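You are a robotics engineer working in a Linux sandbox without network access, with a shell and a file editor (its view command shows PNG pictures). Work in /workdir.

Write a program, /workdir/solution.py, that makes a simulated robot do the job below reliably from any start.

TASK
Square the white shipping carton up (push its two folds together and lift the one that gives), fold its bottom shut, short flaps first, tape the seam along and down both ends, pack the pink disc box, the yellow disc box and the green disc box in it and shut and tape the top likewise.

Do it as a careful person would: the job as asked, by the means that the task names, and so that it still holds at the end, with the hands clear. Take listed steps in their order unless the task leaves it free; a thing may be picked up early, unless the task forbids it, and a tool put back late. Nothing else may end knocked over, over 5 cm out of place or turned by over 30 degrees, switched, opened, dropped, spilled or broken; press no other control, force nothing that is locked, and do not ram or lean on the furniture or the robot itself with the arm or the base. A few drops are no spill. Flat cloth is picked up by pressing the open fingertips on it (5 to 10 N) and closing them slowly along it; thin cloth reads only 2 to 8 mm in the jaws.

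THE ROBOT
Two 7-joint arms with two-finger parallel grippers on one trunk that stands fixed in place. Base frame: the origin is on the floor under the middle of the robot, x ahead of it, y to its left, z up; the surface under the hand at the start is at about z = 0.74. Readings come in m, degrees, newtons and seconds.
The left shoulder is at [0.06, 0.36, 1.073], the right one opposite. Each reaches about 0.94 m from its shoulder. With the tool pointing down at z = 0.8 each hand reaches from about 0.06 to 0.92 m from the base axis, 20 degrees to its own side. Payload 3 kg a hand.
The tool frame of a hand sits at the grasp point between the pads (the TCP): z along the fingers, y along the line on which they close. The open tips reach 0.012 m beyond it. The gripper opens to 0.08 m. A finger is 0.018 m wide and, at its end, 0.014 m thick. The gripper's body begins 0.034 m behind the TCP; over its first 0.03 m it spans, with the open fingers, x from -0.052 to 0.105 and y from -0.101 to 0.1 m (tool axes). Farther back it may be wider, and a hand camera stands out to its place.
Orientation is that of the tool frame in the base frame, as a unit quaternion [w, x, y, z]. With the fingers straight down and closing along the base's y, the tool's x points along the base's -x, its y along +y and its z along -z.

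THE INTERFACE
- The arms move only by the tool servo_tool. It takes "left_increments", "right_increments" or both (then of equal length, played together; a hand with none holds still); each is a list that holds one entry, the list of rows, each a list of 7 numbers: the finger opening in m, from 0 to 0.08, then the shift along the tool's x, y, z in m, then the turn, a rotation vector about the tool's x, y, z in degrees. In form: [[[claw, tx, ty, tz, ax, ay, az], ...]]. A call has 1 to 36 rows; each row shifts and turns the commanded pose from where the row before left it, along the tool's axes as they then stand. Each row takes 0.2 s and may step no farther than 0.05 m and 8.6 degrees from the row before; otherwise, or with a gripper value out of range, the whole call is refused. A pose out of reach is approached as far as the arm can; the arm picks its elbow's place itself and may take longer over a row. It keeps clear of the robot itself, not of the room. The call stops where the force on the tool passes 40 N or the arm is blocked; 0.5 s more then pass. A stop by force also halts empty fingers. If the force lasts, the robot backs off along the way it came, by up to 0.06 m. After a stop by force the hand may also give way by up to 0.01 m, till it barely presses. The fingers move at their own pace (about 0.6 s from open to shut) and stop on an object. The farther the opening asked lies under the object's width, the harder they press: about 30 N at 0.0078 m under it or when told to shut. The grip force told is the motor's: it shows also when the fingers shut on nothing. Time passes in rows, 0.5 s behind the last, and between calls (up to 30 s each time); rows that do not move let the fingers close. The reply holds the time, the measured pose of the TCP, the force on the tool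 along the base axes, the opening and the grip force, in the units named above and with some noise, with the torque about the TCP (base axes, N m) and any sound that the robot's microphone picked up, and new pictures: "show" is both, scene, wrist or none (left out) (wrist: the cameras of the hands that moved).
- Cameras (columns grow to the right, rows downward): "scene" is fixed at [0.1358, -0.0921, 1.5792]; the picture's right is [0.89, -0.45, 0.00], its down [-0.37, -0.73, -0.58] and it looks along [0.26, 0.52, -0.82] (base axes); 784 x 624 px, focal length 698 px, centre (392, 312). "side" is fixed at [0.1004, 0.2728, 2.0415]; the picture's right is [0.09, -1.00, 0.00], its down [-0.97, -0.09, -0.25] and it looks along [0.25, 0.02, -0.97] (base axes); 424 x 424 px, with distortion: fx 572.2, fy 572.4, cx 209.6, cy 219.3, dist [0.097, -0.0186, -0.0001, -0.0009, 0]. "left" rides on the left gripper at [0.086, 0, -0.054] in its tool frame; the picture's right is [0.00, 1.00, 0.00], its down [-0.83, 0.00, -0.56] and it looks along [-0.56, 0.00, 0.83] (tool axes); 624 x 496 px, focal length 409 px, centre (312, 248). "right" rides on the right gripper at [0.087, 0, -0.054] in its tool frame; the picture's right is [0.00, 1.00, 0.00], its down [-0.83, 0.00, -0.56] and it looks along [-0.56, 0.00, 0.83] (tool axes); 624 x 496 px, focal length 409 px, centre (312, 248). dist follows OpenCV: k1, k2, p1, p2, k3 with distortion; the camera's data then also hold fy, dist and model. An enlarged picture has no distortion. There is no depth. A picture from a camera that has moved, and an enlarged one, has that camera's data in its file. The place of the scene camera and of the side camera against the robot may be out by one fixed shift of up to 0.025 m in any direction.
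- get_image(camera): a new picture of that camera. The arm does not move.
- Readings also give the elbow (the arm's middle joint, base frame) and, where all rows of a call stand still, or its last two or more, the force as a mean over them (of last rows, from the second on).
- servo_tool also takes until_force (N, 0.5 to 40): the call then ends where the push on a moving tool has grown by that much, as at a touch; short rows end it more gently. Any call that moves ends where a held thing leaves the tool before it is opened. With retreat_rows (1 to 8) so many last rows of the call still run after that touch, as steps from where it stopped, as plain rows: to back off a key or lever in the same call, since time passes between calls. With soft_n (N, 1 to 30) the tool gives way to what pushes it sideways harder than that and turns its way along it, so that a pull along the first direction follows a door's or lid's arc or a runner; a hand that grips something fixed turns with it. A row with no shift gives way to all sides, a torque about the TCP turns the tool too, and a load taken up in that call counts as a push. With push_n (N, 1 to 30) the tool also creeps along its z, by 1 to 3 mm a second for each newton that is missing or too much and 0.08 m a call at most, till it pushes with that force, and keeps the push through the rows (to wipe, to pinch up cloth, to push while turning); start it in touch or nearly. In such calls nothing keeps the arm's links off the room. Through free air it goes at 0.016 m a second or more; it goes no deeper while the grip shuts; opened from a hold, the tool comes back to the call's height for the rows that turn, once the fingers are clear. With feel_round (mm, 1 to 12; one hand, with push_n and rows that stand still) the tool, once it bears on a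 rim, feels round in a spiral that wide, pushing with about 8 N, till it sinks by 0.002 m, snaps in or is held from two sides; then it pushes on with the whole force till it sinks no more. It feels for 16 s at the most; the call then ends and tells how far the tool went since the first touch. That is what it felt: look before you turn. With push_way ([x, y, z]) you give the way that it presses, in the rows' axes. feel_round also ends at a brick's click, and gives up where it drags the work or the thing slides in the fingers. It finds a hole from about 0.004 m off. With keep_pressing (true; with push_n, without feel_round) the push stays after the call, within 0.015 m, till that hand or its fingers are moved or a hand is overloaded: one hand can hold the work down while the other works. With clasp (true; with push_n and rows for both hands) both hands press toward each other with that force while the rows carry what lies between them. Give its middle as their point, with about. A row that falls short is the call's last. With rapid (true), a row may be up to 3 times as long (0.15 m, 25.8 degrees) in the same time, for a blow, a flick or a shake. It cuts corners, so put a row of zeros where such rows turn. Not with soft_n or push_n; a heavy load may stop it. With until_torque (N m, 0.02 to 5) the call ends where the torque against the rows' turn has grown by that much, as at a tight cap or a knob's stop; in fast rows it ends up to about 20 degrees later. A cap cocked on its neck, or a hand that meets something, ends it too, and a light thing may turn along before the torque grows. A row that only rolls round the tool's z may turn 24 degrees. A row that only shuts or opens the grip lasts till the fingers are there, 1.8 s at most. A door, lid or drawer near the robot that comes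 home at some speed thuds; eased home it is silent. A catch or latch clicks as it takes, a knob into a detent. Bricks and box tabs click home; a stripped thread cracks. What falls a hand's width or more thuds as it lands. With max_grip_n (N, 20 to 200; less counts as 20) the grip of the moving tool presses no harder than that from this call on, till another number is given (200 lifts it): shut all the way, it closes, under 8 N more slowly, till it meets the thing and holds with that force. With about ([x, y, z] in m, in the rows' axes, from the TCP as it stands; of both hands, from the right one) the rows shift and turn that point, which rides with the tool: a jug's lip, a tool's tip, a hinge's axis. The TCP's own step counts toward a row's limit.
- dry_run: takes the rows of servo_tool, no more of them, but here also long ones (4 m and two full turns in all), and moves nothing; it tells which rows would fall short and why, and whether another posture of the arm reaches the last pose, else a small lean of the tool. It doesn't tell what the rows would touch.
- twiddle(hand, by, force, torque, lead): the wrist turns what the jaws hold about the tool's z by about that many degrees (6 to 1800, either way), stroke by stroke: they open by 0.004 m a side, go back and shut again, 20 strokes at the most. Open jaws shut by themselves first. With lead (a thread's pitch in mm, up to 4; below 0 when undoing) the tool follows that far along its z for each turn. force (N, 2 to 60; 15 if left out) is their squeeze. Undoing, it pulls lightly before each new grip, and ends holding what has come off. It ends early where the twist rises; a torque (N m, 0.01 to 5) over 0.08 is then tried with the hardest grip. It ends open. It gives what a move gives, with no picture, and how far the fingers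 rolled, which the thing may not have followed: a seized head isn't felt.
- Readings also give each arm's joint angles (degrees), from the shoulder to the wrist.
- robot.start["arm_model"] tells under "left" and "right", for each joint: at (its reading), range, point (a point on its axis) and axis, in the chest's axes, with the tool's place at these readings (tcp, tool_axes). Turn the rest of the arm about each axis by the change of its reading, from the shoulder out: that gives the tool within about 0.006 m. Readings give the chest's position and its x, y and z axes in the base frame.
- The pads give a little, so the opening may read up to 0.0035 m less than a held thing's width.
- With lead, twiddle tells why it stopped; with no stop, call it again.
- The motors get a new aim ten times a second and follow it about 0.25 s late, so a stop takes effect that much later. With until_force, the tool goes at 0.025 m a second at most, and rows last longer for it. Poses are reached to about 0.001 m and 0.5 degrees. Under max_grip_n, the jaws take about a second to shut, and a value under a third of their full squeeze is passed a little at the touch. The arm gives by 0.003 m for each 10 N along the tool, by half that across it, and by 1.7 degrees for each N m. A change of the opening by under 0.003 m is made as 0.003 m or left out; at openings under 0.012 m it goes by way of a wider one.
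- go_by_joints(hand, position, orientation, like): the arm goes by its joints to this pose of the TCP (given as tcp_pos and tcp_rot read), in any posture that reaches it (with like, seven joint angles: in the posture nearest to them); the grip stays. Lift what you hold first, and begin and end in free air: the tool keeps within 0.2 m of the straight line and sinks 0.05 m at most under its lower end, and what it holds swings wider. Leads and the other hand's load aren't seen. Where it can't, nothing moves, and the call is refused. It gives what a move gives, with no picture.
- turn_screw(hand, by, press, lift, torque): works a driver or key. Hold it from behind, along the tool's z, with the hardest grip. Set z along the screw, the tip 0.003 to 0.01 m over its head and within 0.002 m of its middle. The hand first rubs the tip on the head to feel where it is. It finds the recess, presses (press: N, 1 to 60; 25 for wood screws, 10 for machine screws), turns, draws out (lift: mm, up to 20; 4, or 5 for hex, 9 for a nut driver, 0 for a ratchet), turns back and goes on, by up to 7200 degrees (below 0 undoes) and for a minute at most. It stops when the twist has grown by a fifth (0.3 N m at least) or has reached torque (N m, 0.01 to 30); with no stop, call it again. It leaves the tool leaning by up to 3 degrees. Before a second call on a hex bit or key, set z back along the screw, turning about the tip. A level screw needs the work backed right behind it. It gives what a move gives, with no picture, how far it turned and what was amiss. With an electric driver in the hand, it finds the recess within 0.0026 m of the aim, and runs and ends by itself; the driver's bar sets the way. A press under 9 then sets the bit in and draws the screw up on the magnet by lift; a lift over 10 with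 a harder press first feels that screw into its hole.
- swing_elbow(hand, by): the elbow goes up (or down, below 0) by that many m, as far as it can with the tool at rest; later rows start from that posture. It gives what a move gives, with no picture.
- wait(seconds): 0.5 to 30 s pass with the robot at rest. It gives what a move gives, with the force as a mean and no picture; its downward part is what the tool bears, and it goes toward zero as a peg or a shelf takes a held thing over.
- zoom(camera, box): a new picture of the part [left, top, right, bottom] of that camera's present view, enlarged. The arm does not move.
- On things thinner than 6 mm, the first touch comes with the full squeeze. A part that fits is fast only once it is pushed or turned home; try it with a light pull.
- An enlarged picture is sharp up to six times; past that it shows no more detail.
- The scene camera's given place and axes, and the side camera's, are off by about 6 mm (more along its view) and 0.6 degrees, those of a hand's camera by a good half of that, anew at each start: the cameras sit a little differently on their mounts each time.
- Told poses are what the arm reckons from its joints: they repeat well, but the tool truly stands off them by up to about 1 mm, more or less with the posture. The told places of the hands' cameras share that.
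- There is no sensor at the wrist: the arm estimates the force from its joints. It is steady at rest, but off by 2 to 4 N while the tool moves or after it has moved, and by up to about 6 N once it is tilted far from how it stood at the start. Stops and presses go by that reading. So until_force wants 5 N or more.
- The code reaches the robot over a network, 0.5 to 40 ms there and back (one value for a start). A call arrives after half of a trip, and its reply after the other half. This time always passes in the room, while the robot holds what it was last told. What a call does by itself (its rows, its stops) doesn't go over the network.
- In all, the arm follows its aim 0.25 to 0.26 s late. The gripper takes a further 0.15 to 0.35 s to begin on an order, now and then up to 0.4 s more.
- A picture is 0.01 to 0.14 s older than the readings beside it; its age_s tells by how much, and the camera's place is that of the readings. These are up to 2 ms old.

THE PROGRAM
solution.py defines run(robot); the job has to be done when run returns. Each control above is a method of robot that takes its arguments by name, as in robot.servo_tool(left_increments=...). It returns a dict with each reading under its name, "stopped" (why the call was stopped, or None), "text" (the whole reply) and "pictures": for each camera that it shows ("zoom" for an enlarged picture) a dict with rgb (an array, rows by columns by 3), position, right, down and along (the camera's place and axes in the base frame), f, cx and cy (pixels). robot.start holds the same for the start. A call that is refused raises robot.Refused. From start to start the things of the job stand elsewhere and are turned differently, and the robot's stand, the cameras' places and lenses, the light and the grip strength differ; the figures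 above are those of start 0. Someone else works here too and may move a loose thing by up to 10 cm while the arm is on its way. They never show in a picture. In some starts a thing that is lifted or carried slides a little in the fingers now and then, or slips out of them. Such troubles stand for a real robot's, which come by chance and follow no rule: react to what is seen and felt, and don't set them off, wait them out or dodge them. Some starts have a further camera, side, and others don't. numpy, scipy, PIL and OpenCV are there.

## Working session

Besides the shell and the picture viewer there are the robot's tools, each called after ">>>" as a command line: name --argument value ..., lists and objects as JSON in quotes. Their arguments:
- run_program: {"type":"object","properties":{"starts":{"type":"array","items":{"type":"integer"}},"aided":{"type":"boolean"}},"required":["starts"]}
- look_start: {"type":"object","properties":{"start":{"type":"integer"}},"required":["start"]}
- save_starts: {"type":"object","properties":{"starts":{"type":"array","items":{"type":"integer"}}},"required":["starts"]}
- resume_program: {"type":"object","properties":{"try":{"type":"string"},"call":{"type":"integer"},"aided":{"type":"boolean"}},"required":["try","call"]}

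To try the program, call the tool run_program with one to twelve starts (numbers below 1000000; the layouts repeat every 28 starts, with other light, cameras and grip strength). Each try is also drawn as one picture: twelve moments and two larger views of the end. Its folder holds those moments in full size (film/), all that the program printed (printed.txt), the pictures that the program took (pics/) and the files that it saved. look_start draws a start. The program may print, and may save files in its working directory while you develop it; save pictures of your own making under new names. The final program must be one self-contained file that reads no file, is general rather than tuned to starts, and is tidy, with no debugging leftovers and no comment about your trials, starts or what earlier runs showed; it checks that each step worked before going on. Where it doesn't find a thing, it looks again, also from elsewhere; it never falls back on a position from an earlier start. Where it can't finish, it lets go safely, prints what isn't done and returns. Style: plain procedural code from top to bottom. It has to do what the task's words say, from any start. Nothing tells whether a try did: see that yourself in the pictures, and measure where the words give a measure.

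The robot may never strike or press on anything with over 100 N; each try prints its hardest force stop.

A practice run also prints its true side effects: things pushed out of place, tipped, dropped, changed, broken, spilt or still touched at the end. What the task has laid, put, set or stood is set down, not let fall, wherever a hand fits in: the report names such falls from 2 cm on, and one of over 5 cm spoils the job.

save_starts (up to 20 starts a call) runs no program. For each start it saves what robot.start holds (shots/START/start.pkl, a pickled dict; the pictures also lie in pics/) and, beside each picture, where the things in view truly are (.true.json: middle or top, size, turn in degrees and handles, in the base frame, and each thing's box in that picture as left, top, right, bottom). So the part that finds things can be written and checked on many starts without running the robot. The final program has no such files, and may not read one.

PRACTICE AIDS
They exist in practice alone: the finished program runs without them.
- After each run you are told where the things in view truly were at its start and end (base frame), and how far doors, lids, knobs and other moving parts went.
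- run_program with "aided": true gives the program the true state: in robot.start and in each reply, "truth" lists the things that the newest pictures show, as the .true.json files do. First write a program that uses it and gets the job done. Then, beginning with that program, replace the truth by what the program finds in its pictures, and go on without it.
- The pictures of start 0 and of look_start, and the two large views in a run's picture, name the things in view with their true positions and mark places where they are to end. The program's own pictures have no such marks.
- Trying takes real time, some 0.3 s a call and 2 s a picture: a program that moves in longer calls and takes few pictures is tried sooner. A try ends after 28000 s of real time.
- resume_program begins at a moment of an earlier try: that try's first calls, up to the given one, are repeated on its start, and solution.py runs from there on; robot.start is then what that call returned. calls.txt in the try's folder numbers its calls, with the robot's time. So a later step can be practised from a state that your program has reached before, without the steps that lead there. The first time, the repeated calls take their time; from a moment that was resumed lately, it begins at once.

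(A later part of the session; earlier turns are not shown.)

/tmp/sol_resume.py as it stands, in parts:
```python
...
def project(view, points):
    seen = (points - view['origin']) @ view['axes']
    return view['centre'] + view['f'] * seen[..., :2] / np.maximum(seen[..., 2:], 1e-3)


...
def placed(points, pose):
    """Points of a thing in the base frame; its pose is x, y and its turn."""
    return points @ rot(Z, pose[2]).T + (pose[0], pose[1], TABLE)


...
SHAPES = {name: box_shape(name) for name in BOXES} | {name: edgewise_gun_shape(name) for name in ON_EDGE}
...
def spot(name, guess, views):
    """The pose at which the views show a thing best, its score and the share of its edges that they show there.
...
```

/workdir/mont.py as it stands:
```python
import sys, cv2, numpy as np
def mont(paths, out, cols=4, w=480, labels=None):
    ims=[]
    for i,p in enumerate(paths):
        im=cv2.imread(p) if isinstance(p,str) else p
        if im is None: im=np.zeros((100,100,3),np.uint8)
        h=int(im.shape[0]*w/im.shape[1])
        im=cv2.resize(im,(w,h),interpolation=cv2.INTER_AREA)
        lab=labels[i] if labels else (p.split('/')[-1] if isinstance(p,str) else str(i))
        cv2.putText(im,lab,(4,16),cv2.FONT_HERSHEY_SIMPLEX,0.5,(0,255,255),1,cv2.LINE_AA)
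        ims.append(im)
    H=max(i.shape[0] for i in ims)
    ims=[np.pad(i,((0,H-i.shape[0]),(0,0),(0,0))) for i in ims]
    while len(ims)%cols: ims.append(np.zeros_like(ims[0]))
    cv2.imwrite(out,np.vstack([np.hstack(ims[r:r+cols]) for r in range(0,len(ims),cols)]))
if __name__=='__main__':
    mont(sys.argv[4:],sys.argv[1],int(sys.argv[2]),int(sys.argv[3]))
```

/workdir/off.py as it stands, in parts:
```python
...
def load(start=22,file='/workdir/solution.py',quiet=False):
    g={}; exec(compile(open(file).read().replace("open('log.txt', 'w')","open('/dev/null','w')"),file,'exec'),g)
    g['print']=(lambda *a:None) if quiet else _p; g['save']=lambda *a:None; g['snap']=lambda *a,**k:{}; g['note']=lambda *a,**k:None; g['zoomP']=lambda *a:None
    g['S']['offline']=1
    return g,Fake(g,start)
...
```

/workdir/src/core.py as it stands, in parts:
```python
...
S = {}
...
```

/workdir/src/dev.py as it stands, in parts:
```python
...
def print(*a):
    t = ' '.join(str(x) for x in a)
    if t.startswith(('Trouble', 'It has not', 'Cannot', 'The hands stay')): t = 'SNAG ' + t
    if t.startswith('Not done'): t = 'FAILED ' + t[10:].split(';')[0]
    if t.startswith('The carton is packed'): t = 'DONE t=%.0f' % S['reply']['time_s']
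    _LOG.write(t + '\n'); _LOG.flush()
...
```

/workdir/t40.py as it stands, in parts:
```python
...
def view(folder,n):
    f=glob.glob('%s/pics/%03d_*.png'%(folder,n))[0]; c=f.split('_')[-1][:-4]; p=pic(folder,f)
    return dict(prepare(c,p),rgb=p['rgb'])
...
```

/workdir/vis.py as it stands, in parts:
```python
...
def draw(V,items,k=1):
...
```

View /workdir/v/a.png

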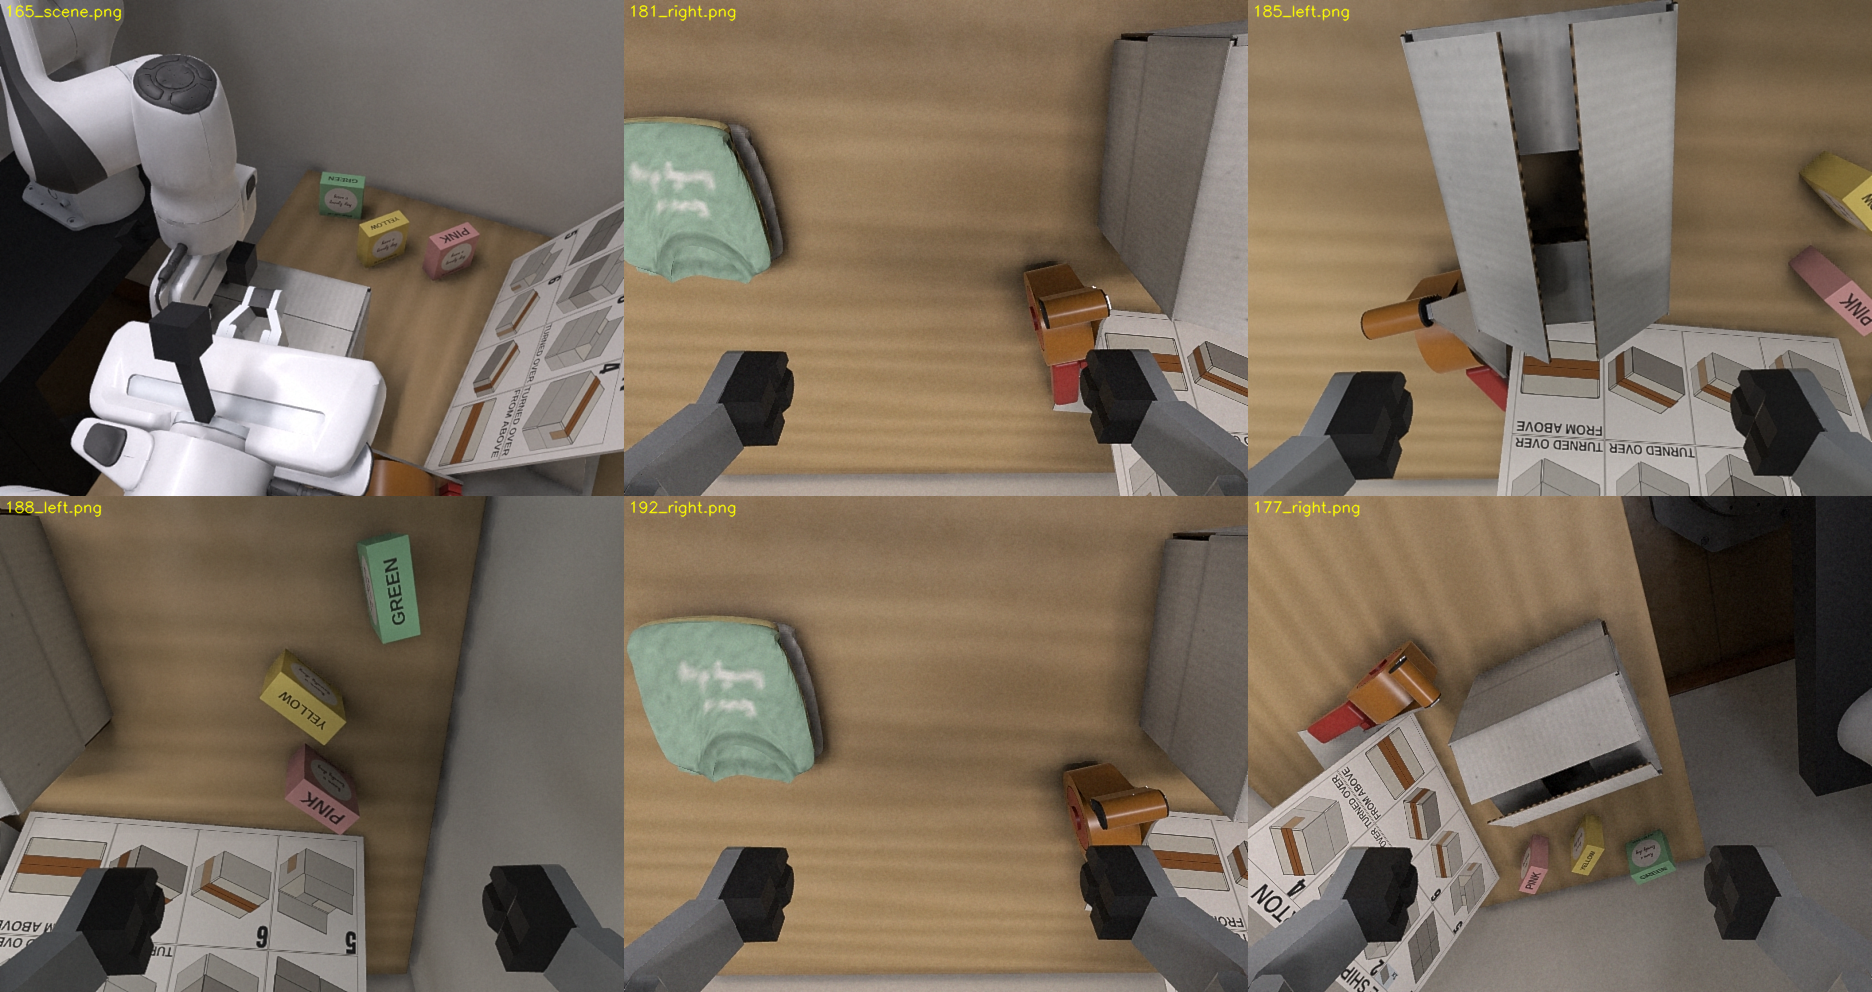

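```bash
cd /workdir; cat vis.py; cat t40.py; cat src/dev.py; cat src/paths.py
```

```text
import pickle,cv2,numpy as np,time,glob,json
from mont import mont
exec(open('src/core.py').read()); exec(open('src/see.py').read())
S['casts']={}
def I(v): return ','.join('%d' % round(x) for x in v)
from lay import things
def load(s,f=None):
    pics,T=pickle.load(open(f or 'runs/053_start%d/g01_survey.pkl'%s,'rb')); st=pickle.load(open('shots/%d/start.pkl'%s,'rb'))
    S['casts']={}; S['mounts']=np.zeros((2,6)); yaw,near,left=find_table([prepare(c,st['pictures'][c]) for c in ('scene','left','right')])
    S['inward']=heading(yaw); S['corner']=near*heading(yaw)+left*heading(yaw+90)+TABLE*Z
    V=[dict(prepare(c,pics[c]),rgb=pics[c]['rgb']) for c in HANDS if c in pics]
    S['V0']=[dict(prepare(c,st['pictures'][c]),rgb=st['pictures'][c]['rgb']) for c in HANDS]
    return V,T
def draw(V,items,k=1):
    out=[]
    for v in V:
        im=cv2.resize(v['rgb'][:,:,::-1].copy(),None,fx=k,fy=k,interpolation=cv2.INTER_CUBIC)
        for shape,pose in items:
            F=faces_at(shape,pose); m=edge_marks(F); seen,n,px,c=match_edges(v,F,m,2); P=project(v,mark_points(F,m)[0][seen])
            for p,q in zip(P,c): cv2.circle(im,tuple(int(round(x)) for x in ((p+.5)*k-.5)*8),9,(255,0,0) if q>.4 else (0,0,255),-1,cv2.LINE_AA,3)
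        out.append(im[::-1,::-1].copy())
    return out
import json,sys,glob,os
from vis import *
exec(open('src/paths.py').read()); exec(open('src/room.py').read())
from PIL import Image
def pic(folder,f):
    d=json.load(open(f[:-4]+'.json')); d['rgb']=np.array(Image.open(f).convert('RGB')); return d
def view(folder,n):
    f=glob.glob('%s/pics/%03d_*.png'%(folder,n))[0]; c=f.split('_')[-1][:-4]; p=pic(folder,f)
    return dict(prepare(c,p),rgb=p['rgb'])
def setup(folder):
    S['casts']={}; S['mounts']=np.zeros((2,6)); S['at']={}
    first=[view(folder,n) for n in (1,2,3)]
    S['left']=(first[0]['origin'],)
    t=find_table(first)
    S['inward']=heading(t[2]); S['corner']=placed(0*Z,t)
    return first,t
if __name__=='__main__':
  for folder,packed,groups in (('runs/120_start119',False,[(270,271,275),(346,347,350),(422,423,426),(495,496,499)]),):
    first,t=setup(folder)
    ims=[]
    for a,b,c in groups:
        V=[view(folder,a),view(folder,b)]; C=view(folder,c)
        shape=SHAPES['standing carton' if packed else 'standing sleeve']
        best=None
        places=table_places(0.013,0.05,0.4)
        poses=[np.r_[p,0,90,90,90,90] for p in search(V,spots_on(shape(0,90,90,90,90)),places,t[2]+np.arange(-20,21,10),6)]
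        pose=best_fit(V,shape,poses); pose=refine(V,shape,np.r_[pose[:3],0,90,90,90,90],(6,4,3))
        print(np.round(pose,4))
        top=rim_height(packed)+0.001
        pts=placed(lattice([LENGTH+0.001],(-0.008,0,0.008),top-np.linspace(0.008,0.028,5)),pose)
        px=project(C,pts); tone=lookup(C['tone'],px); print(np.round(tone[:,:2].sum(1),2))
        im=draw([C],[(shape,pose)],3)[0][::-1,::-1].copy()
        for p in px: cv2.circle(im,tuple(int(round((x+.5)*3)) for x in p),2,(0,255,0),-1)
        ims.append(im[450:1000,550:1300])
    cv2.imwrite('v/a.png',np.vstack([np.hstack(ims[:2]),np.hstack(ims[2:4])]))


import pickle, time, builtins, sys
_LOG = open('log.txt', 'w')
def print(*a):
    t = ' '.join(str(x) for x in a)
    if t.startswith(('Trouble', 'It has not', 'Cannot', 'The hands stay')): t = 'SNAG ' + t
    if t.startswith('Not done'): t = 'FAILED ' + t[10:].split(';')[0]
    if t.startswith('The carton is packed'): t = 'DONE t=%.0f' % S['reply']['time_s']
    _LOG.write(t + '\n'); _LOG.flush()
def I(v): return ','.join('%d' % round(x) for x in v)
KNOWN = ('time_s', 'left_', 'right_', 'chest', 'left joints allow', 'right joints allow', 'stops so far', 'hardest press', 'force stops')
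def trace(hands, rows):
    r = S['reply']; S['calls'] = S.get('calls', 0) + 1
    if 'wall' in S:
        gap = (S['wall'][1] - arm_balls('left', joints('left')[None])[0] @ S['wall'][0] - BALL_RADII)[LINKS:WRIST].min()
        if 'left' in hands and (gap < 0.025 or S.get('qlog')): print('     ?? t=%.1f wall gap %d q=%s p=%s' % (r['time_s'], gap * 1e3, I(joints('left')), I(measured('left')[0] * 1e3)))
    for h in hands:
        if h in S.get('before', {}) and not r['stopped'] and not S.get('offline'):
            q, (p, R) = S['before'][h][0][None], S['before'][h][1]
            for row in rows[h + '_increments'][0]:
                p, R = p + R @ row[1:4], R @ Rotation.from_rotvec(row[4:], degrees=True).as_matrix()
                q = arm_solve(h, q, p, R, 2)[0]
            if np.abs(q[0] - joints(h)).max() > 15: print('     ?? t=%.1f %s drift from %s to %s not %s' % (r['time_s'], h, I(S['before'][h][0]), I(joints(h)), I(q[0])))
    for l in r['text'].split('\n'):
        if l and not l.startswith(KNOWN) and not (l.startswith('heard') and 'rip' in l) and 'as much as was asked' not in l: print('     !! t=%.1f' % r['time_s'], l[:130])
def trace_plan(hand, rank, byj, track):
    off = np.abs(track[0] - joints(hand)).max()
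    if S.get('plans', 1) and (rank > 1.5 or off > 10 or S.get('plans') == 2 and rank > 0.6): print('   reach', hand, 'rank %.1f' % rank, 'J' if byj else 's', I(track[0]), '->', I(track[-1]), '| now ' + I(joints(hand)) if off > 10 else '')
def note(tag, *hands, q=False):
    r = S['reply']; s = '[%s] t=%.1f' % (tag, r['time_s'])
    for h in hands:
        s += ' | %s p=%s e=%s F=%s' % (h[0].upper(), I(measured(h)[0] * 1000), I((measured(h)[0] - S[h][0]) * 1000), I(force(h)))
        if S[h][2] < 0.005: s += ' g=%.1f' % (jaws(h) * 1000)
        if q: s += ' q=%s' % I(joints(h))
    print(s)
def save(name, pic):
    cv2.imwrite(name + '.png', pic['rgb'][:, :, ::-1]); pickle.dump(pic, open(name + '.pkl', 'wb'))
def truth(r):
    T = {}
    for t in r.get('truth') or []:
        n = t['name'].replace('white shipping carton', 'C').strip()
        if n == 'disc box': T.setdefault('boxes', []).append(t)
        else: T[n] = t
    return T
def brief(T):
    s = ''
    for k, t in T.items():
        if k != 'boxes' and 'now' in t and abs(t['now']) > 1.5 and k not in ('C back wall',) and not (k == 'C left wall' and 'C right wall' in T): s += ' %s=%.0f' % (''.join(w[0] for w in k.split()[1:]), t['now'])
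    for k in S.get('watch', ('C',)):
        for t in (T.get(k, []) if k == 'boxes' else [T[k]] if k in T else []):
            s += ' | %s %s yaw %d tilt %s' % (k[:3], I(np.array(t.get('centre', t.get('top'))) * 1000), t.get('yaw'), t.get('tilt'))
    return s
def snap(tag='', cam='side', keep=True):
    r = S['robot'].get_image(camera=cam); T = truth(r); S['n'] = S.get('n', 0) + 1
    if keep: save('s%02d_%s' % (S['n'], tag), r['pictures'][cam])
    print('   <%s>' % tag + brief(T))
    return T
def zoomP(cam, P, half, tag):
    c = S.setdefault('cams', {}).get(cam) or S['robot'].get_image(camera=cam)['pictures'][cam]; S['cams'][cam] = c
    d = np.array(P) - c['position']; u = c['cx'] + c['f'] * (d @ c['right']) / (d @ c['along']); v = c['cy'] + c['f'] * (d @ c['down']) / (d @ c['along'])
    r = S['robot'].zoom(camera=cam, box=[max(0, int(u - half)), max(0, int(v - half)), int(u + half), int(v + half)]); S['n'] = S.get('n', 0) + 1
    save('s%02d_%s' % (S['n'], tag), r['pictures']['zoom'])
def resume(robot, start=22):
    s0 = pickle.load(open('/workdir/shots/%d/start.pkl' % start, 'rb'))
    for k in ('arm_model', 'chest position'): robot.start.setdefault(k, s0[k])
    begin(robot)
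    for h in HANDS:
        if robot.start[h + '_finger_force'] > 10: S[h] = S[h][:2] + (0.0,)
def true_pose(name, T, guess):
    if name in BOXES and T.get('boxes'):
        b = min(T['boxes'], key=lambda b: np.linalg.norm(np.array(b['centre'][:2]) - guess[:2])); return np.r_[b['centre'][:2], b['yaw']]
    if 'tape gun' in name and 'red tape gun' in T: return np.r_[T['red tape gun']['centre'][:2], T['red tape gun']['yaw']]
    if name == 'flat carton' and 'C' in T: c = T['C']; return np.r_[(np.array(c['centre']) + 0.07 * heading(c['yaw']))[:2], c['yaw'] + 90]
    if name.split()[-1] in ('carton', 'sleeve') and 'C' in T and 'C back wall' in T:
        a, b = np.array(T['C']['centre']), np.array(T['C back wall']['centre']); return np.r_[(a + b)[:2] / 2, T['C']['yaw'] if abs(a[2] - b[2]) < .01 and T['C'].get('tilt', 0) % 180 < 45 or 1 else 0]
def judge(name, pose, share, tag='see'):
    T = S.get('T', {}); t = true_pose(name, T, pose); K = np.r_[1e3, 1e3, np.ones(len(pose) - 2)]
    if not S.get('mute'): print('  %s %s %s q%.2f' % (tag, ''.join(w[:4] for w in name.split()), I(pose * K), share), '' if t is None else 'err ' + I(np.r_[(pose[:2] - t[:2]) * 1e3, wrap(pose[2] - t[2], 90)]))
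class Spy:
    """keeps the truth and pictures of the newest looks"""
    def __init__(s, robot): s.r = robot; s.last = None
    def __getattr__(s, k):
        f = getattr(s.r, k)
        if k in ('start', 'Refused'): return f
        def g(**a):
            if k == 'servo_tool': S['before'] = {h: (joints(h), measured(h)) for h in HANDS}
            r = f(**a); S['ncalls'] = S.get('ncalls', 0) + 1
            if k == 'get_image':
                if s.last != k: S['T'] = {}; S['g'] = S.get('g', 0) + 1; S['pics'] = {}
                t = truth(r); t['boxes'] = S['T'].get('boxes', []) + t.get('boxes', []); S['T'].update(t); S['pics'].update(r['pictures'])
                if not S.get('offline'): pickle.dump((S['pics'], S['T'], {k: S.get(k) for k in KEEP}), open('g%02d.pkl' % S['g'], 'wb'))
            s.last = k
            return r
        return g
KEEP = ('at', 'mounts', 'casts', 'inward', 'corner', 'wall', 'work', 'form', 'held', 'lead')
def mark(words):
    if S['k'] + 1 >= len(STEPS) or STEPS[S['k'] + 1][0] != words or sys._getframe(2).f_code.co_name != 'run': print('   shift: nested', words); return True
    k = S['k'] = S['k'] + 1
    if k > LAST: return False
    print('== %d %s t=%.0f call=%d g=%d cpu=%.0f' % (k, words, S['reply']['time_s'], S.get('ncalls', 0), S.get('g', 0), time.process_time()))
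    if not S.get('offline'): pickle.dump({n: v for n, v in S.items() if n not in ('robot', 'reply', 'pics', 'gaps', 'cams', 'views')}, open('state%02d.pkl' % k, 'wb'))
    return True
def trouble():
    if 'log' in S: print(S.pop('log'))
    snap('snag', 'scene'); note('snag', 'left', 'right', q=True)
def gun_check():
    if not S.get('guncheck'): return
    t = truth(S['robot'].get_image(camera='right')).get('red tape gun')
    if t: print('   gun: tcp in gun axes', np.round((measured('right')[0] - t['centre']) @ rot(Z, t['yaw']) * 1e3 + (0, 0, 29), 1), 'tilt', t['tilt'], 'yaw off', round(wrap(azimuth(-S['right'][1][:, 0]) - t['yaw']), 1), 'grip', S['reply']['right_finger_force'], 'told', np.round((S['right'][0] - placed(0 * Z, S['at']['tape gun'])) @ rot(Z, S['at']['tape gun'][2]) * 1e3, 1))
S['guncheck'] = 1
def gun_now():
    t = [truth(S['robot'].get_image(camera=c)).get('red tape gun') for c in ('left', 'right')]; t = t[0] or t[1]
    print('     gun', t and (I(np.array(t['centre']) * 1e3), t['yaw'], t['tilt'], I((np.array(t['handles'][0]) - measured('right')[0]) * 1e3)), 'p', I(measured('right')[0] * 1e3), 'F', I(force('right')), 'g%.1f' % (jaws('right') * 1e3))


# ---------------------------------------------------------------- the hands' paths, for a carton that lies or stands at a pose

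def smooth(keys, steps):
    """The rows of keys, with so many put between them that no column changes by more than its step."""
    keys, rows = np.array(keys, float), []
    for a, b in zip(keys, keys[1:]):
        count = max(1, int(np.ceil((np.abs(b - a) / steps).max())))
        rows += [a + (b - a) * (i + 1) / count for i in range(count)]
    return [keys[0]] + rows


def site(pose, height=0.0):
    """The point so high over a pose, and the ways ahead and to the left there."""
    return placed(height * Z, pose), heading(pose[2]), heading(pose[2] + 90)


def if_far(allowance):
    """An allowance that is made only where the work is far from the left arm."""
    return allowance * (S['lead'] == 'right')


def rim_height(packed):
    return DEPTH + (0.001 if packed else FLAP)


def fold_poses(flat, angle, lean, squeeze, shift):
    """Both hands on the folds, the sleeve opened by an angle and its lower long wall leaning on the edge that stays down."""
    middle, _, left = site(flat)
    apex = middle + (shift - 0.03) * left
    first = apex + (0.2 * cos(lean) - squeeze / 2) * left + (0.2 * sin(lean) + 0.0047) * Z
    second = apex - (0.14 * cos(angle - lean) - squeeze / 2) * left + (0.14 * sin(angle - lean) + 0.003) * Z
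    return (tip_at(first, frame(leaning(-left, max(0, angle - lean - 22)), -left), 0.04, (0.009, 0, 0.0085)),
            tip_at(second, frame(leaning(left, min(0.55 * lean, 30, 20 + (angle - lean) / 2)), -left), 0.04, (-0.009, 0, 0.005)))


def fold_paths(flat, keys, steps=(4, 3, 0.0033, 0.01)):
    return [list(path) for path in zip(*(fold_poses(flat, *key) for key in smooth(keys, steps)))]


OPENING = [(2, 0, -0.02, 0), (2, 0, 0.017, 0), (6, 0, 0.021, 0), (12, 0, 0.019, 0), (20, 0, 0.016, 0), (45, 25, 0.01, 0),
           (90, 53, 0.004, 0.02), (128, 68, 0.003, 0.04)]
EASING = [OPENING[-1], (105, 72, 0.002, 0.1), (85, 72, 0, 0.12), (75, 70, -0.004, 0.12)]


def standing_path(lying, place, shut, pitch):
    """A hand pinches the lying carton's right long flap, and turns it up about its middle on the way to its place.
    The steeper it points down, the lower it takes the flap, to stay clear of the short flap on top.
    Hanging from that flap, a skewed sleeve sags nearly square."""
    middle, ahead, left = site(lying, LENGTH * cos(lying[3]))
    up = rot(ahead, -lying[3]) @ Z
    pinch = middle - WIDTH * left + np.interp(pitch, (25, 45), (0.062, 0.035)) * up - (DEPTH / 2 + FLAP - 0.018) * ahead
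    axes = frame(ahead * cos(pitch) - up * sin(pitch), up)

    def carried(share, height):
        turn = rot(Z, wrap(place[2] - lying[2]) * share) @ rot(left, 90 * share) @ rot(ahead, lying[3] * share)
        centre = middle + (placed(0.75 * WIDTH * sin(lying[3]) * X, place) - middle) * share
        return np.array([*centre[:2], TABLE + height]) + turn @ (pinch - middle), turn @ axes, 0.0

    def lowest(share):
        return LENGTH * cos(90 * share) + (rim_height(shut) - DEPTH / 2) * sin(90 * share)

    swing = [carried(0, lowest(0) + 0.025)] + [carried(s, lowest(s) + 0.025) for s in np.linspace(0.1, 1, 10)]
    down, off = carried(1, lowest(1)), carried(1, lowest(1) + 0.05)[:2] + (0.04,)
    return [(pinch - 0.05 * ahead, axes, 0.06), (pinch, axes, 0.06)] + swing + [down, off]


def standing_paths(lying, place, shut):
    return [(hand, standing_path(lying, place, shut, pitch)) for hand in HANDS[::-1] for pitch in (25, 35, 45)]


def short_flap_path(pose, packed, end, deepest):
    """Shut fingers behind the short flap at an end. The hand is turned so that its camera misses the long flap."""
    rim, ahead, _ = site(pose, rim_height(packed) - 0.0035)
    inward, path = -end * ahead, []
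    aside = SIDE[S['lead']] * np.cross(inward, Z)
    for angle in range(-20, deepest + 1, 5):
        axes = rot(np.cross(inward, Z), 15 + 15 * np.clip(angle / 90, 0, 1)) @ frame(-Z, aside * cos(24) - inward * sin(24))
        flap, behind = sin(angle) * inward + cos(angle) * Z, sin(angle) * Z - cos(angle) * inward
        path.append(tip_at(rim - LENGTH * inward + 0.05 * flap + 0.016 * behind + 0.01 * aside, axes, 0.0, (0, 0, 0.003)))
    return path


LONG_FLAP_WAY = [(0, 0.0695), (0.0176, 0.0657), (0.0338, 0.0585), (0.0467, 0.0467),
                 (0.051, 0.032), (0.05, 0.018), (0.048, 0.0085)]
SPREAD_FLAP_WAY = [(-0.09, 0.032), (-0.055, 0.032), (-0.035, 0.048), (-0.016, 0.062)]
SPREADING_WAY = [(0.017, 0.052), (0, 0.051), (-0.02, 0.045), (-0.035, 0.031), (-0.045, 0.01), (-0.045, -0.014)]


def long_flap_paths(pose, packed):
    """The lead hand's pose on the short flaps with its way from there, its way over its long flap, and the other hand's."""
    rim, _, left = site(pose, rim_height(packed))
    way, own = (SPREAD_FLAP_WAY if packed else [(-0.03, 0.069)]) + LONG_FLAP_WAY, SIDE[S['lead']] * left
    first, second = ([tip_at(rim + (WIDTH - inward) * out + height * Z, frame(leaning(-out, 45), out), 0.08)
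                      for inward, height in way] for out in (-own, own))
    keeping = tip_at(rim + 0.038 * own - 0.006 * Z, frame(-Z, own), 0.08)
    return [keeping, raised(keeping, 0.1), raised(second[0], 0.11 - way[0][1])], second, first


def spreading_paths(pose):
    rim, _, left = site(pose, rim_height(True))
    return [[tip_at(rim + (WIDTH - inward) * out + height * Z, frame(leaning(-out, 15 + if_far(10)), out), 0.0)
             for inward, height in SPREADING_WAY] for out in (left, -left)]


ROLLER = np.array([0.141, -0.0505, 0.029])
GRIP = np.array([-0.031, -0.0185, 0.032]), frame(leaning(X, -12), -X)
WALL_HEIGHTS = (-0.008, -0.025, -0.04)
DOWN = WALL_HEIGHTS[-1]


def gun_grasp(gun):
    return placed(GRIP[0] - 0.008 * X, gun), rot(Z, gun[2]) @ GRIP[1], 0.046


def gun_peek(name, gun, grasp):
    """The pose near a grasp from which the hand sees most of the gun."""
    up, ahead = (0.15, 0.15) if 'fallen' in name else (0.11, 0.05)
    return moved(grasp, up * Z + ahead * heading(gun[2]))


def turning_path(gun, place, side):
    """The fingers hold the end of the fallen gun's handle like a hinge. They raise it about its roller end till it hangs,
    take it to the place, lean it forward and lay it down on its right face. The hand's camera is on one side or the other."""
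    def hinge(pose, face, angle, lean, lift=0.0):
        way, handle = heading(pose[2]), rot(Y, angle) @ (-0.288, -0.018 * face, 0.028)
        return placed(handle + (0.153, 0, lift), pose), frame(leaning(way, lean), side * face * way), 0.0

    up = [hinge(gun, -1, angle, 0) for angle in range(0, 71, 10)] + [hinge(gun, -1, 84, 15, 0.09)]
    down = [hinge(place, 1, 78, 35, 0.09)] + [hinge(place, 1, angle, 0.45 * angle) for angle in range(78, -1, -13)]
    return [up[0][:2] + (0.046,)] + up[1:] + down


def roll_grasp(name, gun, tilt, lean):
    """Jaws across the top of the roll, with the gun tilted so far toward standing on an edge."""
    up = unit(ON_EDGE[name])
    ahead = unit(X - up * up[0])
    point, axes = HUB - 0.0245 * Z + 0.04 * up - 0.012 * ahead, frame(ahead * sin(lean) - up * cos(lean), -ahead)
    return placed(on_edge(point, name, tilt), gun), rot(Z, gun[2]) @ rot(np.cross(up, Z), tilt) @ axes, 0.0


def gun_press(name, gun, askew, lean, off):
    """Open fingertips on the gun's side plate or astride the boss of its hub, over the roll's middle or so far off it."""
    way = heading(gun[2] + askew)
    point, opening = (np.array([0.033, 0, 0.057]), 0.026) if 'fallen' in name else (HUB + 0.003 * Z, 0.044)
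    return fingertips_on(placed(point, gun) - off * way, way, lean, opening)


def rolling(top, ahead, way, height, lean):
    """The hand pose that has the roller's axle so far toward the seam's near end and so high, the gun leaning that way."""
    right = np.cross(ahead, Z)
    axes = rot(right, lean) @ np.column_stack([-Z, ahead, right])
    return top - way * ahead + height * Z + axes @ (GRIP[0] - ROLLER), axes @ GRIP[1], 0.0


def taping_path(pose, packed):
    """The right hand's way in outline, in step with holding_path."""
    top, ahead, _ = site(pose, rim_height(packed) + 0.0015)
    keys = [(-0.13, DOWN, 5), (-0.1, 0.01, 5)] + [(0, 0.01, -18)] * 6
    keys += [(0.1, 0.01, 36), (0.12, -0.01, 76), (0.115, DOWN, 76), (0.115, DOWN, 30)]
    return [rolling(top, ahead, *key) for key in keys]


def holding_path(pose, packed):
    """The left hand presses astride the seam at its near end, and later, out of the gun's way, beside the tape."""
    top, ahead, left = site(pose, rim_height(packed) - 0.0025)
    near = tip_at(top - 0.075 * ahead + if_far(20) * 0.00015 * Z, frame(leaning(ahead, if_far(20)), -ahead), 0.045)
    beside = top + 0.03 * ahead + 0.052 * left - 0.002 * packed * Z
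    side = tip_at(beside, frame(leaning(-left, 40), left), 0.05, (0.009, 0, 0.012))
    return [near, raised(near, 0.06), (near[0] + 0.08 * Z + 0.17 * left + 0.02 * ahead, near[1], 0.05),
            (side[0] + 0.08 * Z + 0.08 * left,) + side[1:], raised(side, 0.02), side]


def clasp_poses(pose, place, tilt, lift, press, steep):
    """Both hands with the edge of a pad on a long wall, as only the pads grip card; their other fingers are over the shut end.
    The carton is tilted toward its far end by so many degrees, and as far on its way to the place.
    While it is upright, the wrists are so steeply above and behind the pads."""
    at = np.array(pose[:3]) + np.r_[np.subtract(place[:2], pose[:2]), wrap(place[2] - pose[2])] * tilt / 90
    middle, ahead, left = site(at, (DEPTH / 2 + FLAP) * cos(tilt) + (LENGTH + 0.0015) * sin(tilt) + lift)
    point, wrist = (rot(left, tilt) @ v for v in (0.022 * Z - 0.015 * ahead, sin(steep) * Z - cos(steep) * ahead))
    poses = []
    for inward in (-left, left):
        R = frame(inward * cos(33) - wrist * sin(33), np.cross(wrist, left))
        pad = 0, -0.04 * np.sign(R[:, 1] @ wrist), 0.012
        poses.append(tip_at(middle + point + (press - WIDTH - 0.0015) * inward, R, 0.08, pad))
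    return poses


def lying_place(place):
    return np.r_[placed(if_far(0.025 * Y - 0.015 * X), place)[:2], place[2] + if_far(18)]


def clasping_paths(pose, steep):
    return [[moved(beside, 0.1 * Z + 0.05 * heading(pose[2])), beside] for beside in clasp_poses(pose, pose, 0, 0, -0.025, steep)]


def tipping_paths(pose, place, press, steep=50):
    keys = [(tilt, 0.006) for tilt in range(0, 91, 10)] + [(90, -0.001)]
    return [list(path) for path in zip(*(clasp_poses(pose, place, *key, press, steep) for key in keys))]


def tipping_outline(pose, place, steep=50):
    return [first + path[::3] for first, path in zip(clasping_paths(pose, steep), tipping_paths(pose, place, 0, steep))]


SLOTS = [(0.036, 0.027), (0.036, -0.027), (-0.036, 0.027), (-0.036, -0.027)]
BOX_GRIP = 2 * BOX[2] - 0.005
PEEK = 0.06


def slot_pose(pose, slot):
    """The hand holds a box, a little off its middle, on the carton's floor, with its camera inside the flaps."""
    return placed(np.array([*slot, 0.0062 + BOX_GRIP]), pose), frame(-Z, -np.sign(slot[0]) * heading(pose[2])), 0.0


def box_grasp(box, askew=0, off=0.012, lean=0):
    way = heading(box[2] + askew)
    return placed(np.array([off, 0, BOX_GRIP]), box), frame(leaning(way, lean), way), 0.08 if askew else 0.056


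def fingertips_on(point, way, lean, opening):
    return tip_at(point, frame(leaning(way, lean), way), opening, TIP - 0.009 * np.sign(lean) * X)


def top_press(box, askew, lean, off):
    """Open fingertips on top of a lying box, so far off its middle."""
    way = heading(box[2] + askew)
    return fingertips_on(placed(2 * LYING_BOX[2] * Z, box) + off * way, way, lean, 0.036 - abs(off) / 2)


def edge_grasp(box):
    """The hand leans back over an edge of a lying box, and takes it across its whole width."""
    return placed(np.array([-0.023, 0, 0.021]), box), frame(leaning(heading(box[2]), 45), heading(box[2])), 0.08


def upright_hold(box):
    """That grasp, when the box stands at this pose with that edge on top."""
    way = heading(box[2] + 90)
    return placed(np.array([0, 0.005, 0.061]), box), frame(leaning(way, -45), way), 0.0
```

```bash
cd /workdir; cat > t60.py <<'E'
import os; os.environ['OMP_NUM_THREADS']='1'
from t40 import *
import pickle
F='runs/130_start146'
K=pickle.load(open(F+'/state06.pkl','rb'))
for k in ('at','mounts','casts','inward','corner','wall','work','form','lead'): S[k]=K[k]
V=[view(F,n) for n in (177,181,192,185)]
name='tape gun on its roll'
for vs in ([V[0]],[V[1]],[V[2]],V[:3],V):
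    pose,score,share=spot(name,None,vs); print(np.round(pose,3),round(score),round(share,2))
pose=spot(name,None,V[:3])[0]
ims=draw(V,[(SHAPES[name],pose),(SHAPES['leaflet'],S['at']['leaflet'])],2)
out=[]
for v,im in zip(V,ims):
    im=im[::-1,::-1]; c=(project(v,placed(0.05*Z,pose))*2).astype(int)
    im=np.pad(im,((250,250),(250,250),(0,0))); out.append(im[c[1]:c[1]+500,c[0]:c[0]+500])
cv2.imwrite('v/a.png',np.hstack(out))
print(S['at'])
E
python3 t60.py
```

```text
[7.29000e-01 1.11000e-01 1.72387e+02] 27 0.45
[7.30000e-01 1.11000e-01 1.72351e+02] 2 0.36
[ 0.685 -0.066 -2.714] -19 0.24
[7.30000e-01 1.11000e-01 1.72323e+02] 22 0.38
[7.29000e-01 1.11000e-01 1.72596e+02] 1 0.35
{'wall': array([0.36917291, 0.58730918, 0.17383745]), 'pink': array([ 0.68330291,  0.44550953, 49.99568873]), 'yellow': array([ 0.57359675,  0.42731219, 50.27379676]), 'green': array([ 0.47355845,  0.49942489, 13.25918714]), 'tape gun': array([ 0.62545347, -0.11567776, 25.29278487]), 'leaflet': array([ 0.76441062,  0.29130125, -5.96821057]), 'standing sleeve': array([ 0.52202033,  0.13493247,  5.85687935,  0.09225695, 84.212551  ,
       81.32174803, 52.28269143, 51.79869554])}
```

View /workdir/v/a.png

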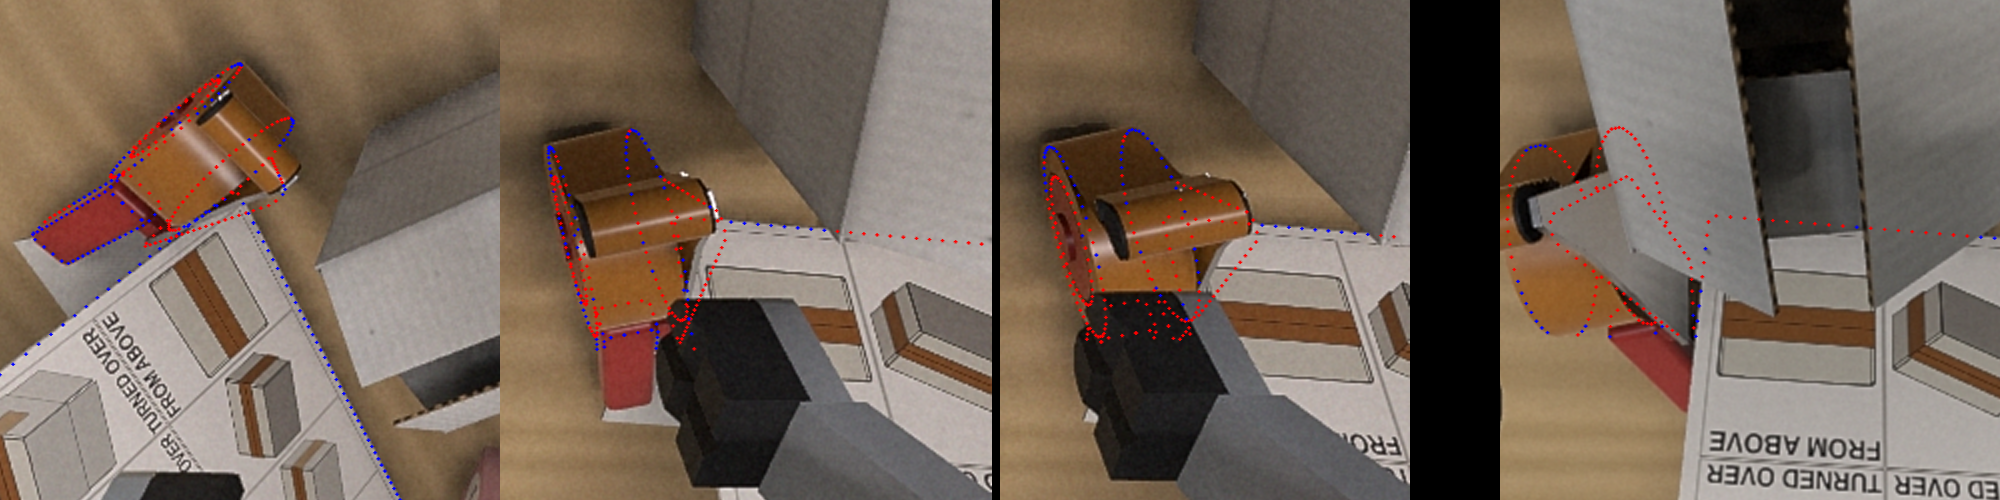

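```bash
cd /workdir; grep -l "tapegunonits" runs/*/log.txt | while read f; do echo "$f: $(grep 'tapegunonits\|topple' $f | head -6 | tr '\n' ';' | cut -c1-330)"; done; echo; grep -c "left the tool" runs/1[0-3]*/log.txt | grep -v ":0" | wc -l
```

```text
runs/113_start99/log.txt:   see tapegunonitsroll 592,-303,13 q0.66 err -2,0,0;  again tapegunonitsroll 593,-303,13 q0.50 err -1,0,0;   shift: topple tape gun on its roller 592,-303,13 644,-347,840 622,-255,840;  see tapegunonitsroll 571,-242,37 q0.52 err -1,0,0;  again tapegunonitsroll 573,-241,37 q0.52 err 1,1,0;   shift: topple tape gun on its roller 5
runs/114_start100/log.txt:   see tapegunonitsroll 817,-46,162 q0.54 err 0,-1,0;  again tapegunonitsroll 819,-45,161 q0.87 err 2,0,-1;   shift: topple tape gun on its roll 817,-46,162 816,13,839 786,-77,839;  see tapegunonitsroll 792,-123,172 q0.55 err 0,1,0;  again tapegunonitsroll 793,-124,172 q0.53 err 1,0,0;   shift: topple tape gun on its roll 792,-12
runs/115_start99/log.txt:   see tapegunonitsroll 575,-231,21 q0.67 err -19,72,8;  again tapegunonitsroll 573,-232,20 q0.41 err -21,71,7;   shift: topple tape gun on its roller 575,-231,21;  again tapegunonitsroll 574,-232,20 q0.34 err -20,71,7;  see tapegunonitsroll 574,-231,21 q0.64 err -20,72,8;  again tapegunonitsroll 576,-231,20 q0.43 err -18,72,7;
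runs/116_start99/log.txt:   see tapegunonitsroll 575,-231,21 q0.66 err -19,72,8;  again tapegunonitsroll 573,-232,20 q0.41 err -21,71,7;   shift: topple tape gun on its roller 575,-231,21;
runs/117_start100/log.txt:   see tapegunonitsroll 841,29,141 q0.55 err 24,74,-21;  again tapegunonitsroll 844,27,140 q0.36 err 27,72,-22;  see tapegunonitsroll 841,29,140 q0.49 ;   shift: topple tape gun on its roll 841,29,140;
runs/130_start146/log.txt:   see tapegunonitsroll 730,111,172 q0.36 ;  see tapegunonitsroll 731,112,172 q0.36 ;  see tapegunonitsroll 880,176,156 q0.47 ;  see tapegunonitsroll 811,-19,205 q0.40 ;  see tapegunonitsroll 733,113,172 q0.35 ;

17
```

```bash
cd /workdir; grep -n "t=116\|t=117\|SNAG" runs/130_start149/log.txt | cut -c1-250 | tail -20; grep -n -A28 "== 16" runs/130_start149/log.txt | cut -c1-300
```

```text
115:SNAG Trouble while trying to pack the green box: a move was stopped: stopped in row 9 (left hand): the held thing left the tool; the commanded pose is now the measured one.
122:SNAG It has not worked to pack the green box.
167:     !! t=1164.9 heard: thud
168:     !! t=1170.2 stopped in row 24 (right hand): the force on the tool passed its limit at 52 N (the readings are from after the stop); the command
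169:SNAG Trouble while trying to tape the top: a move was stopped: stopped in row 24 (right hand): the force on the tool passed its limit at 52 N (the readings are from after the stop); the commanded pose is now the measured one.
172:[snag] t=1170.2 | L p=477,122,856 e=2,-1,5 F=1,-1,4 q=4,12,24,142,-12,27,40 | R p=695,135,1024 e=0,0,0 F=-2,0,1 g=21.8 q=25,48,2,80,111,77,42
178:SNAG It has not worked to tape the top.
161:== 16 tape the top t=1128 call=464 g=65 cpu=202
162-  see tapegun 615,-89,1 q0.89 
163-   reach right rank 1.6 s 44,7,-27,106,6,80,14 -> 43,29,-19,112,18,52,12 
164-   reach left rank 2.0 J 2,-14,26,129,7,64,26 -> -4,23,16,128,61,38,-130 
165-  again stancart 550,123,1,-1,86,79,44,46 q0.83 
166-  again tapegun 614,-88,1 q0.91 
167-     !! t=1164.9 heard: thud
168-     !! t=1170.2 stopped in row 24 (right hand): the force on the tool passed its limit at 52 N (the readings are from after the stop); the command
169-SNAG Trouble while trying to tape the top: a move was stopped: stopped in row 24 (right hand): the force on the tool passed its limit at 52 N (the readings are from after the stop); the commanded pose is now the measured one.
170-   
171-   <snag>
172-[snag] t=1170.2 | L p=477,122,856 e=2,-1,5 F=1,-1,4 q=4,12,24,142,-12,27,40 | R p=695,135,1024 e=0,0,0 F=-2,0,1 g=21.8 q=25,48,2,80,111,77,42
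173-     !! t=1192.2 stopped in row 23 (right hand): the held thing left the tool; the commanded pose is now the measured one
174-[down] t=1193.7 | R p=585,-107,833 e=0,0,0 F=0,2,0 g=0.0
175-  see stancart 550,122,4,0,86,79,45,45 q0.73 
176-     truth 
177-     tape [0.0, 0.0]
178-SNAG It has not worked to tape the top.
179-  see tapegun 756,-98,328 q0.76 
180-  again tapegun 756,-98,328 q0.96 
181-  again tapegun 756,-98,327 q0.89 
182-[down] t=1242.3 | R p=586,-108,772 e=0,0,0 F=-2,2,-3 g=21.8
183-  see tapegun 618,-89,0 q0.62 
184-   reach right rank 1.6 s 32,6,-16,105,5,80,15 -> 33,28,-9,112,12,52,17 
185-   reach left rank 1.7 s -4,-15,32,129,9,64,28 -> -7,22,20,129,63,35,-129 
186-  again stancart 549,120,4,0,86,79,44,46 q0.83 
187-  again tapegun 618,-88,0 q0.91 
188-     !! t=1367.3 heard: snap
189-    119,40:-3 119,40:-3 118,40:-3 116,40:-3 114,40:-1 113,40:0 111,40:1 110,40:2R 110,25:0R 110,8:1R 94,16:-4 94,14:2R 78,12:3R 55,12:5R 30,13:4R 0,13:1R 30,12:6R 60,13:3RR 94,12:2RR 121,2:-3 119,8:-5 119,8:-5 118,8:-5 116,8:-8 114,8:-8R 114,25:-8R 114,40:-8R 115,40:-7 115,40:-7S
```

```bash
cd /workdir; ls runs/130_start149/*.png; grep -n " 11[5-7][0-9]\.\|t=11[5-7]" runs/130_start149/calls.txt | cut -c1-200 | head -20; head -3 runs/130_start149/calls.txt | cut -c1-200; python3 mont.py v/a.png 2 784 runs/130_start149/s0[23]_snag.png
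```

```text
runs/130_start149/film.png
runs/130_start149/s01_snag.png
runs/130_start149/s02_snag.png
477:477 1152.0 s servo_tool
478:478 1153.9 s servo_tool
479:479 1155.7 s servo_tool
480:480 1157.0 s servo_tool
481:481 1157.0 s get_image
482:482 1158.6 s servo_tool
483:483 1164.9 s servo_tool
484:484 1170.2 s servo_tool
485:485 1170.2 s get_image
486:486 1171.8 s wait
487:487 1175.5 s servo_tool
488:488 1177.3 s servo_tool
489:489 1178.6 s servo_tool
1 0.1 s get_image
2 0.1 s get_image
3 0.2 s get_image
```

View /workdir/v/a.png

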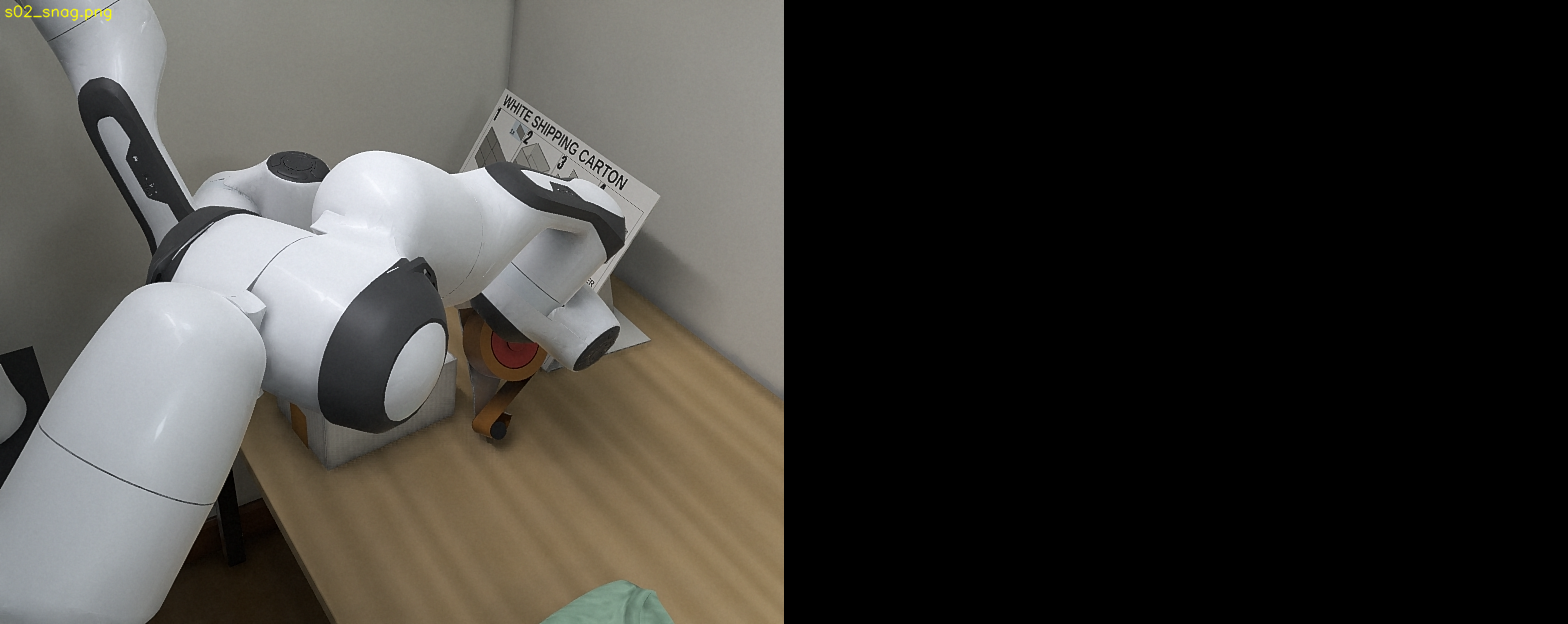

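```bash
cd /workdir; python3 - <<'E'
import glob,re,collections
rows=[]
for f in sorted(glob.glob('runs/1[0-3]*/log.txt')):
    for l in open(f):
        if re.match(r'\s+119,40:',l):
            t=l.split()
            mid=[x for x in t if re.match(r'0,\d+:',x)]
            top=[x for x in t if re.match(r'94,\d+:',x)]
            rows.append((f.split('/')[1],mid[0] if mid else None,top[:4], 'g' in l, len(t)))
print(len(rows))
print(collections.Counter(int(r[1].split(',')[1].split(':')[0]) if r[1] else None for r in rows))
for r in rows:
    if r[1] is None or not 11<=int(r[1].split(',')[1].split(':')[0])<=14: print(r)
E
grep -h "thud" runs/1[0-3]*/log.txt | wc -l; grep -B3 -A3 "thud" runs/1[0-3]*/log.txt | grep -c "left the tool"; grep -l "passed its limit" runs/1[0-3]*/log.txt | while read f; do echo $f $(grep -m1 "SNAG.*passed its limit" $f | cut -c1-170); done
```

```text
116
Counter({12: 47, 13: 31, 11: 30, 10: 6, 9: 1, 8: 1})
('106_start79', '0,10:4R', ['94,16:-3', '94,14:-1', '94,12:4R', '94,11:3RR'], True, 32)
('106_start82', '0,10:3R', ['94,16:-3', '94,14:-1', '94,12:-1', '94,10:5R'], True, 33)
('111_start100', '0,10:-1R', ['94,16:-5', '94,14:-5', '94,12:-2R', '94,10:2RR'], False, 31)
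('111_start92', '0,9:4R', ['94,16:-4', '94,14:-3', '94,12:-1', '94,10:4R'], True, 33)
('118_start101', '0,10:3R', ['94,16:-4R', '94,14:1', '94,12:3', '94,10:6'], True, 41)
('118_start102', '0,10:1R', ['94,16:-8', '94,14:-6', '94,12:-4', '94,10:1R'], False, 40)
('118_start92', '0,8:3R', ['94,16:-4', '94,14:-3', '94,12:-3', '94,10:0'], True, 35)
('130_start152', '0,10:10R', ['94,16:4R', '94,14:8', '94,12:10', '94,10:14'], False, 29)
19
27
runs/104_start109/log.txt SNAG Trouble while trying to tape the bottom: a move was stopped: stopped in row 3 (right hand): the force on the tool passed its limit at 49 N (the readings are from aft
runs/106_start86/log.txt SNAG Trouble while trying to square the carton up: a move was stopped: stopped in row 21 (right hand): the force on the tool passed its limit at 40 N (the readings are fr
runs/111_start100/log.txt SNAG Trouble while trying to put the tape gun back: a move was stopped: stopped in row 14 (right hand): the force on the tool passed its limit at 40 N (the readings are f
runs/111_start95/log.txt SNAG Trouble while trying to square the carton up: a move was stopped: stopped in row 16 (left hand): the force on the tool passed its limit at 40 N (the readings are fro
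runs/118_start101/log.txt SNAG Trouble while trying to put the tape gun back: a move was stopped: stopped in row 4 (right hand): the force on the tool passed its limit at 40 N (the readings are fr
runs/124_start144/log.txt SNAG Trouble while trying to pack the yellow box: a move was stopped: stopped in row 4 (left hand): the force on the tool passed its limit at 40 N (the readings are from
runs/125_start144/log.txt SNAG Trouble while trying to experiment: a move was stopped: stopped in row 3 (left hand): the force on the tool passed its limit at 40 N (the readings are from after the
runs/130_start149/log.txt SNAG Trouble while trying to tape the top: a move was stopped: stopped in row 24 (right hand): the force on the tool passed its limit at 52 N (the readings are from after
```

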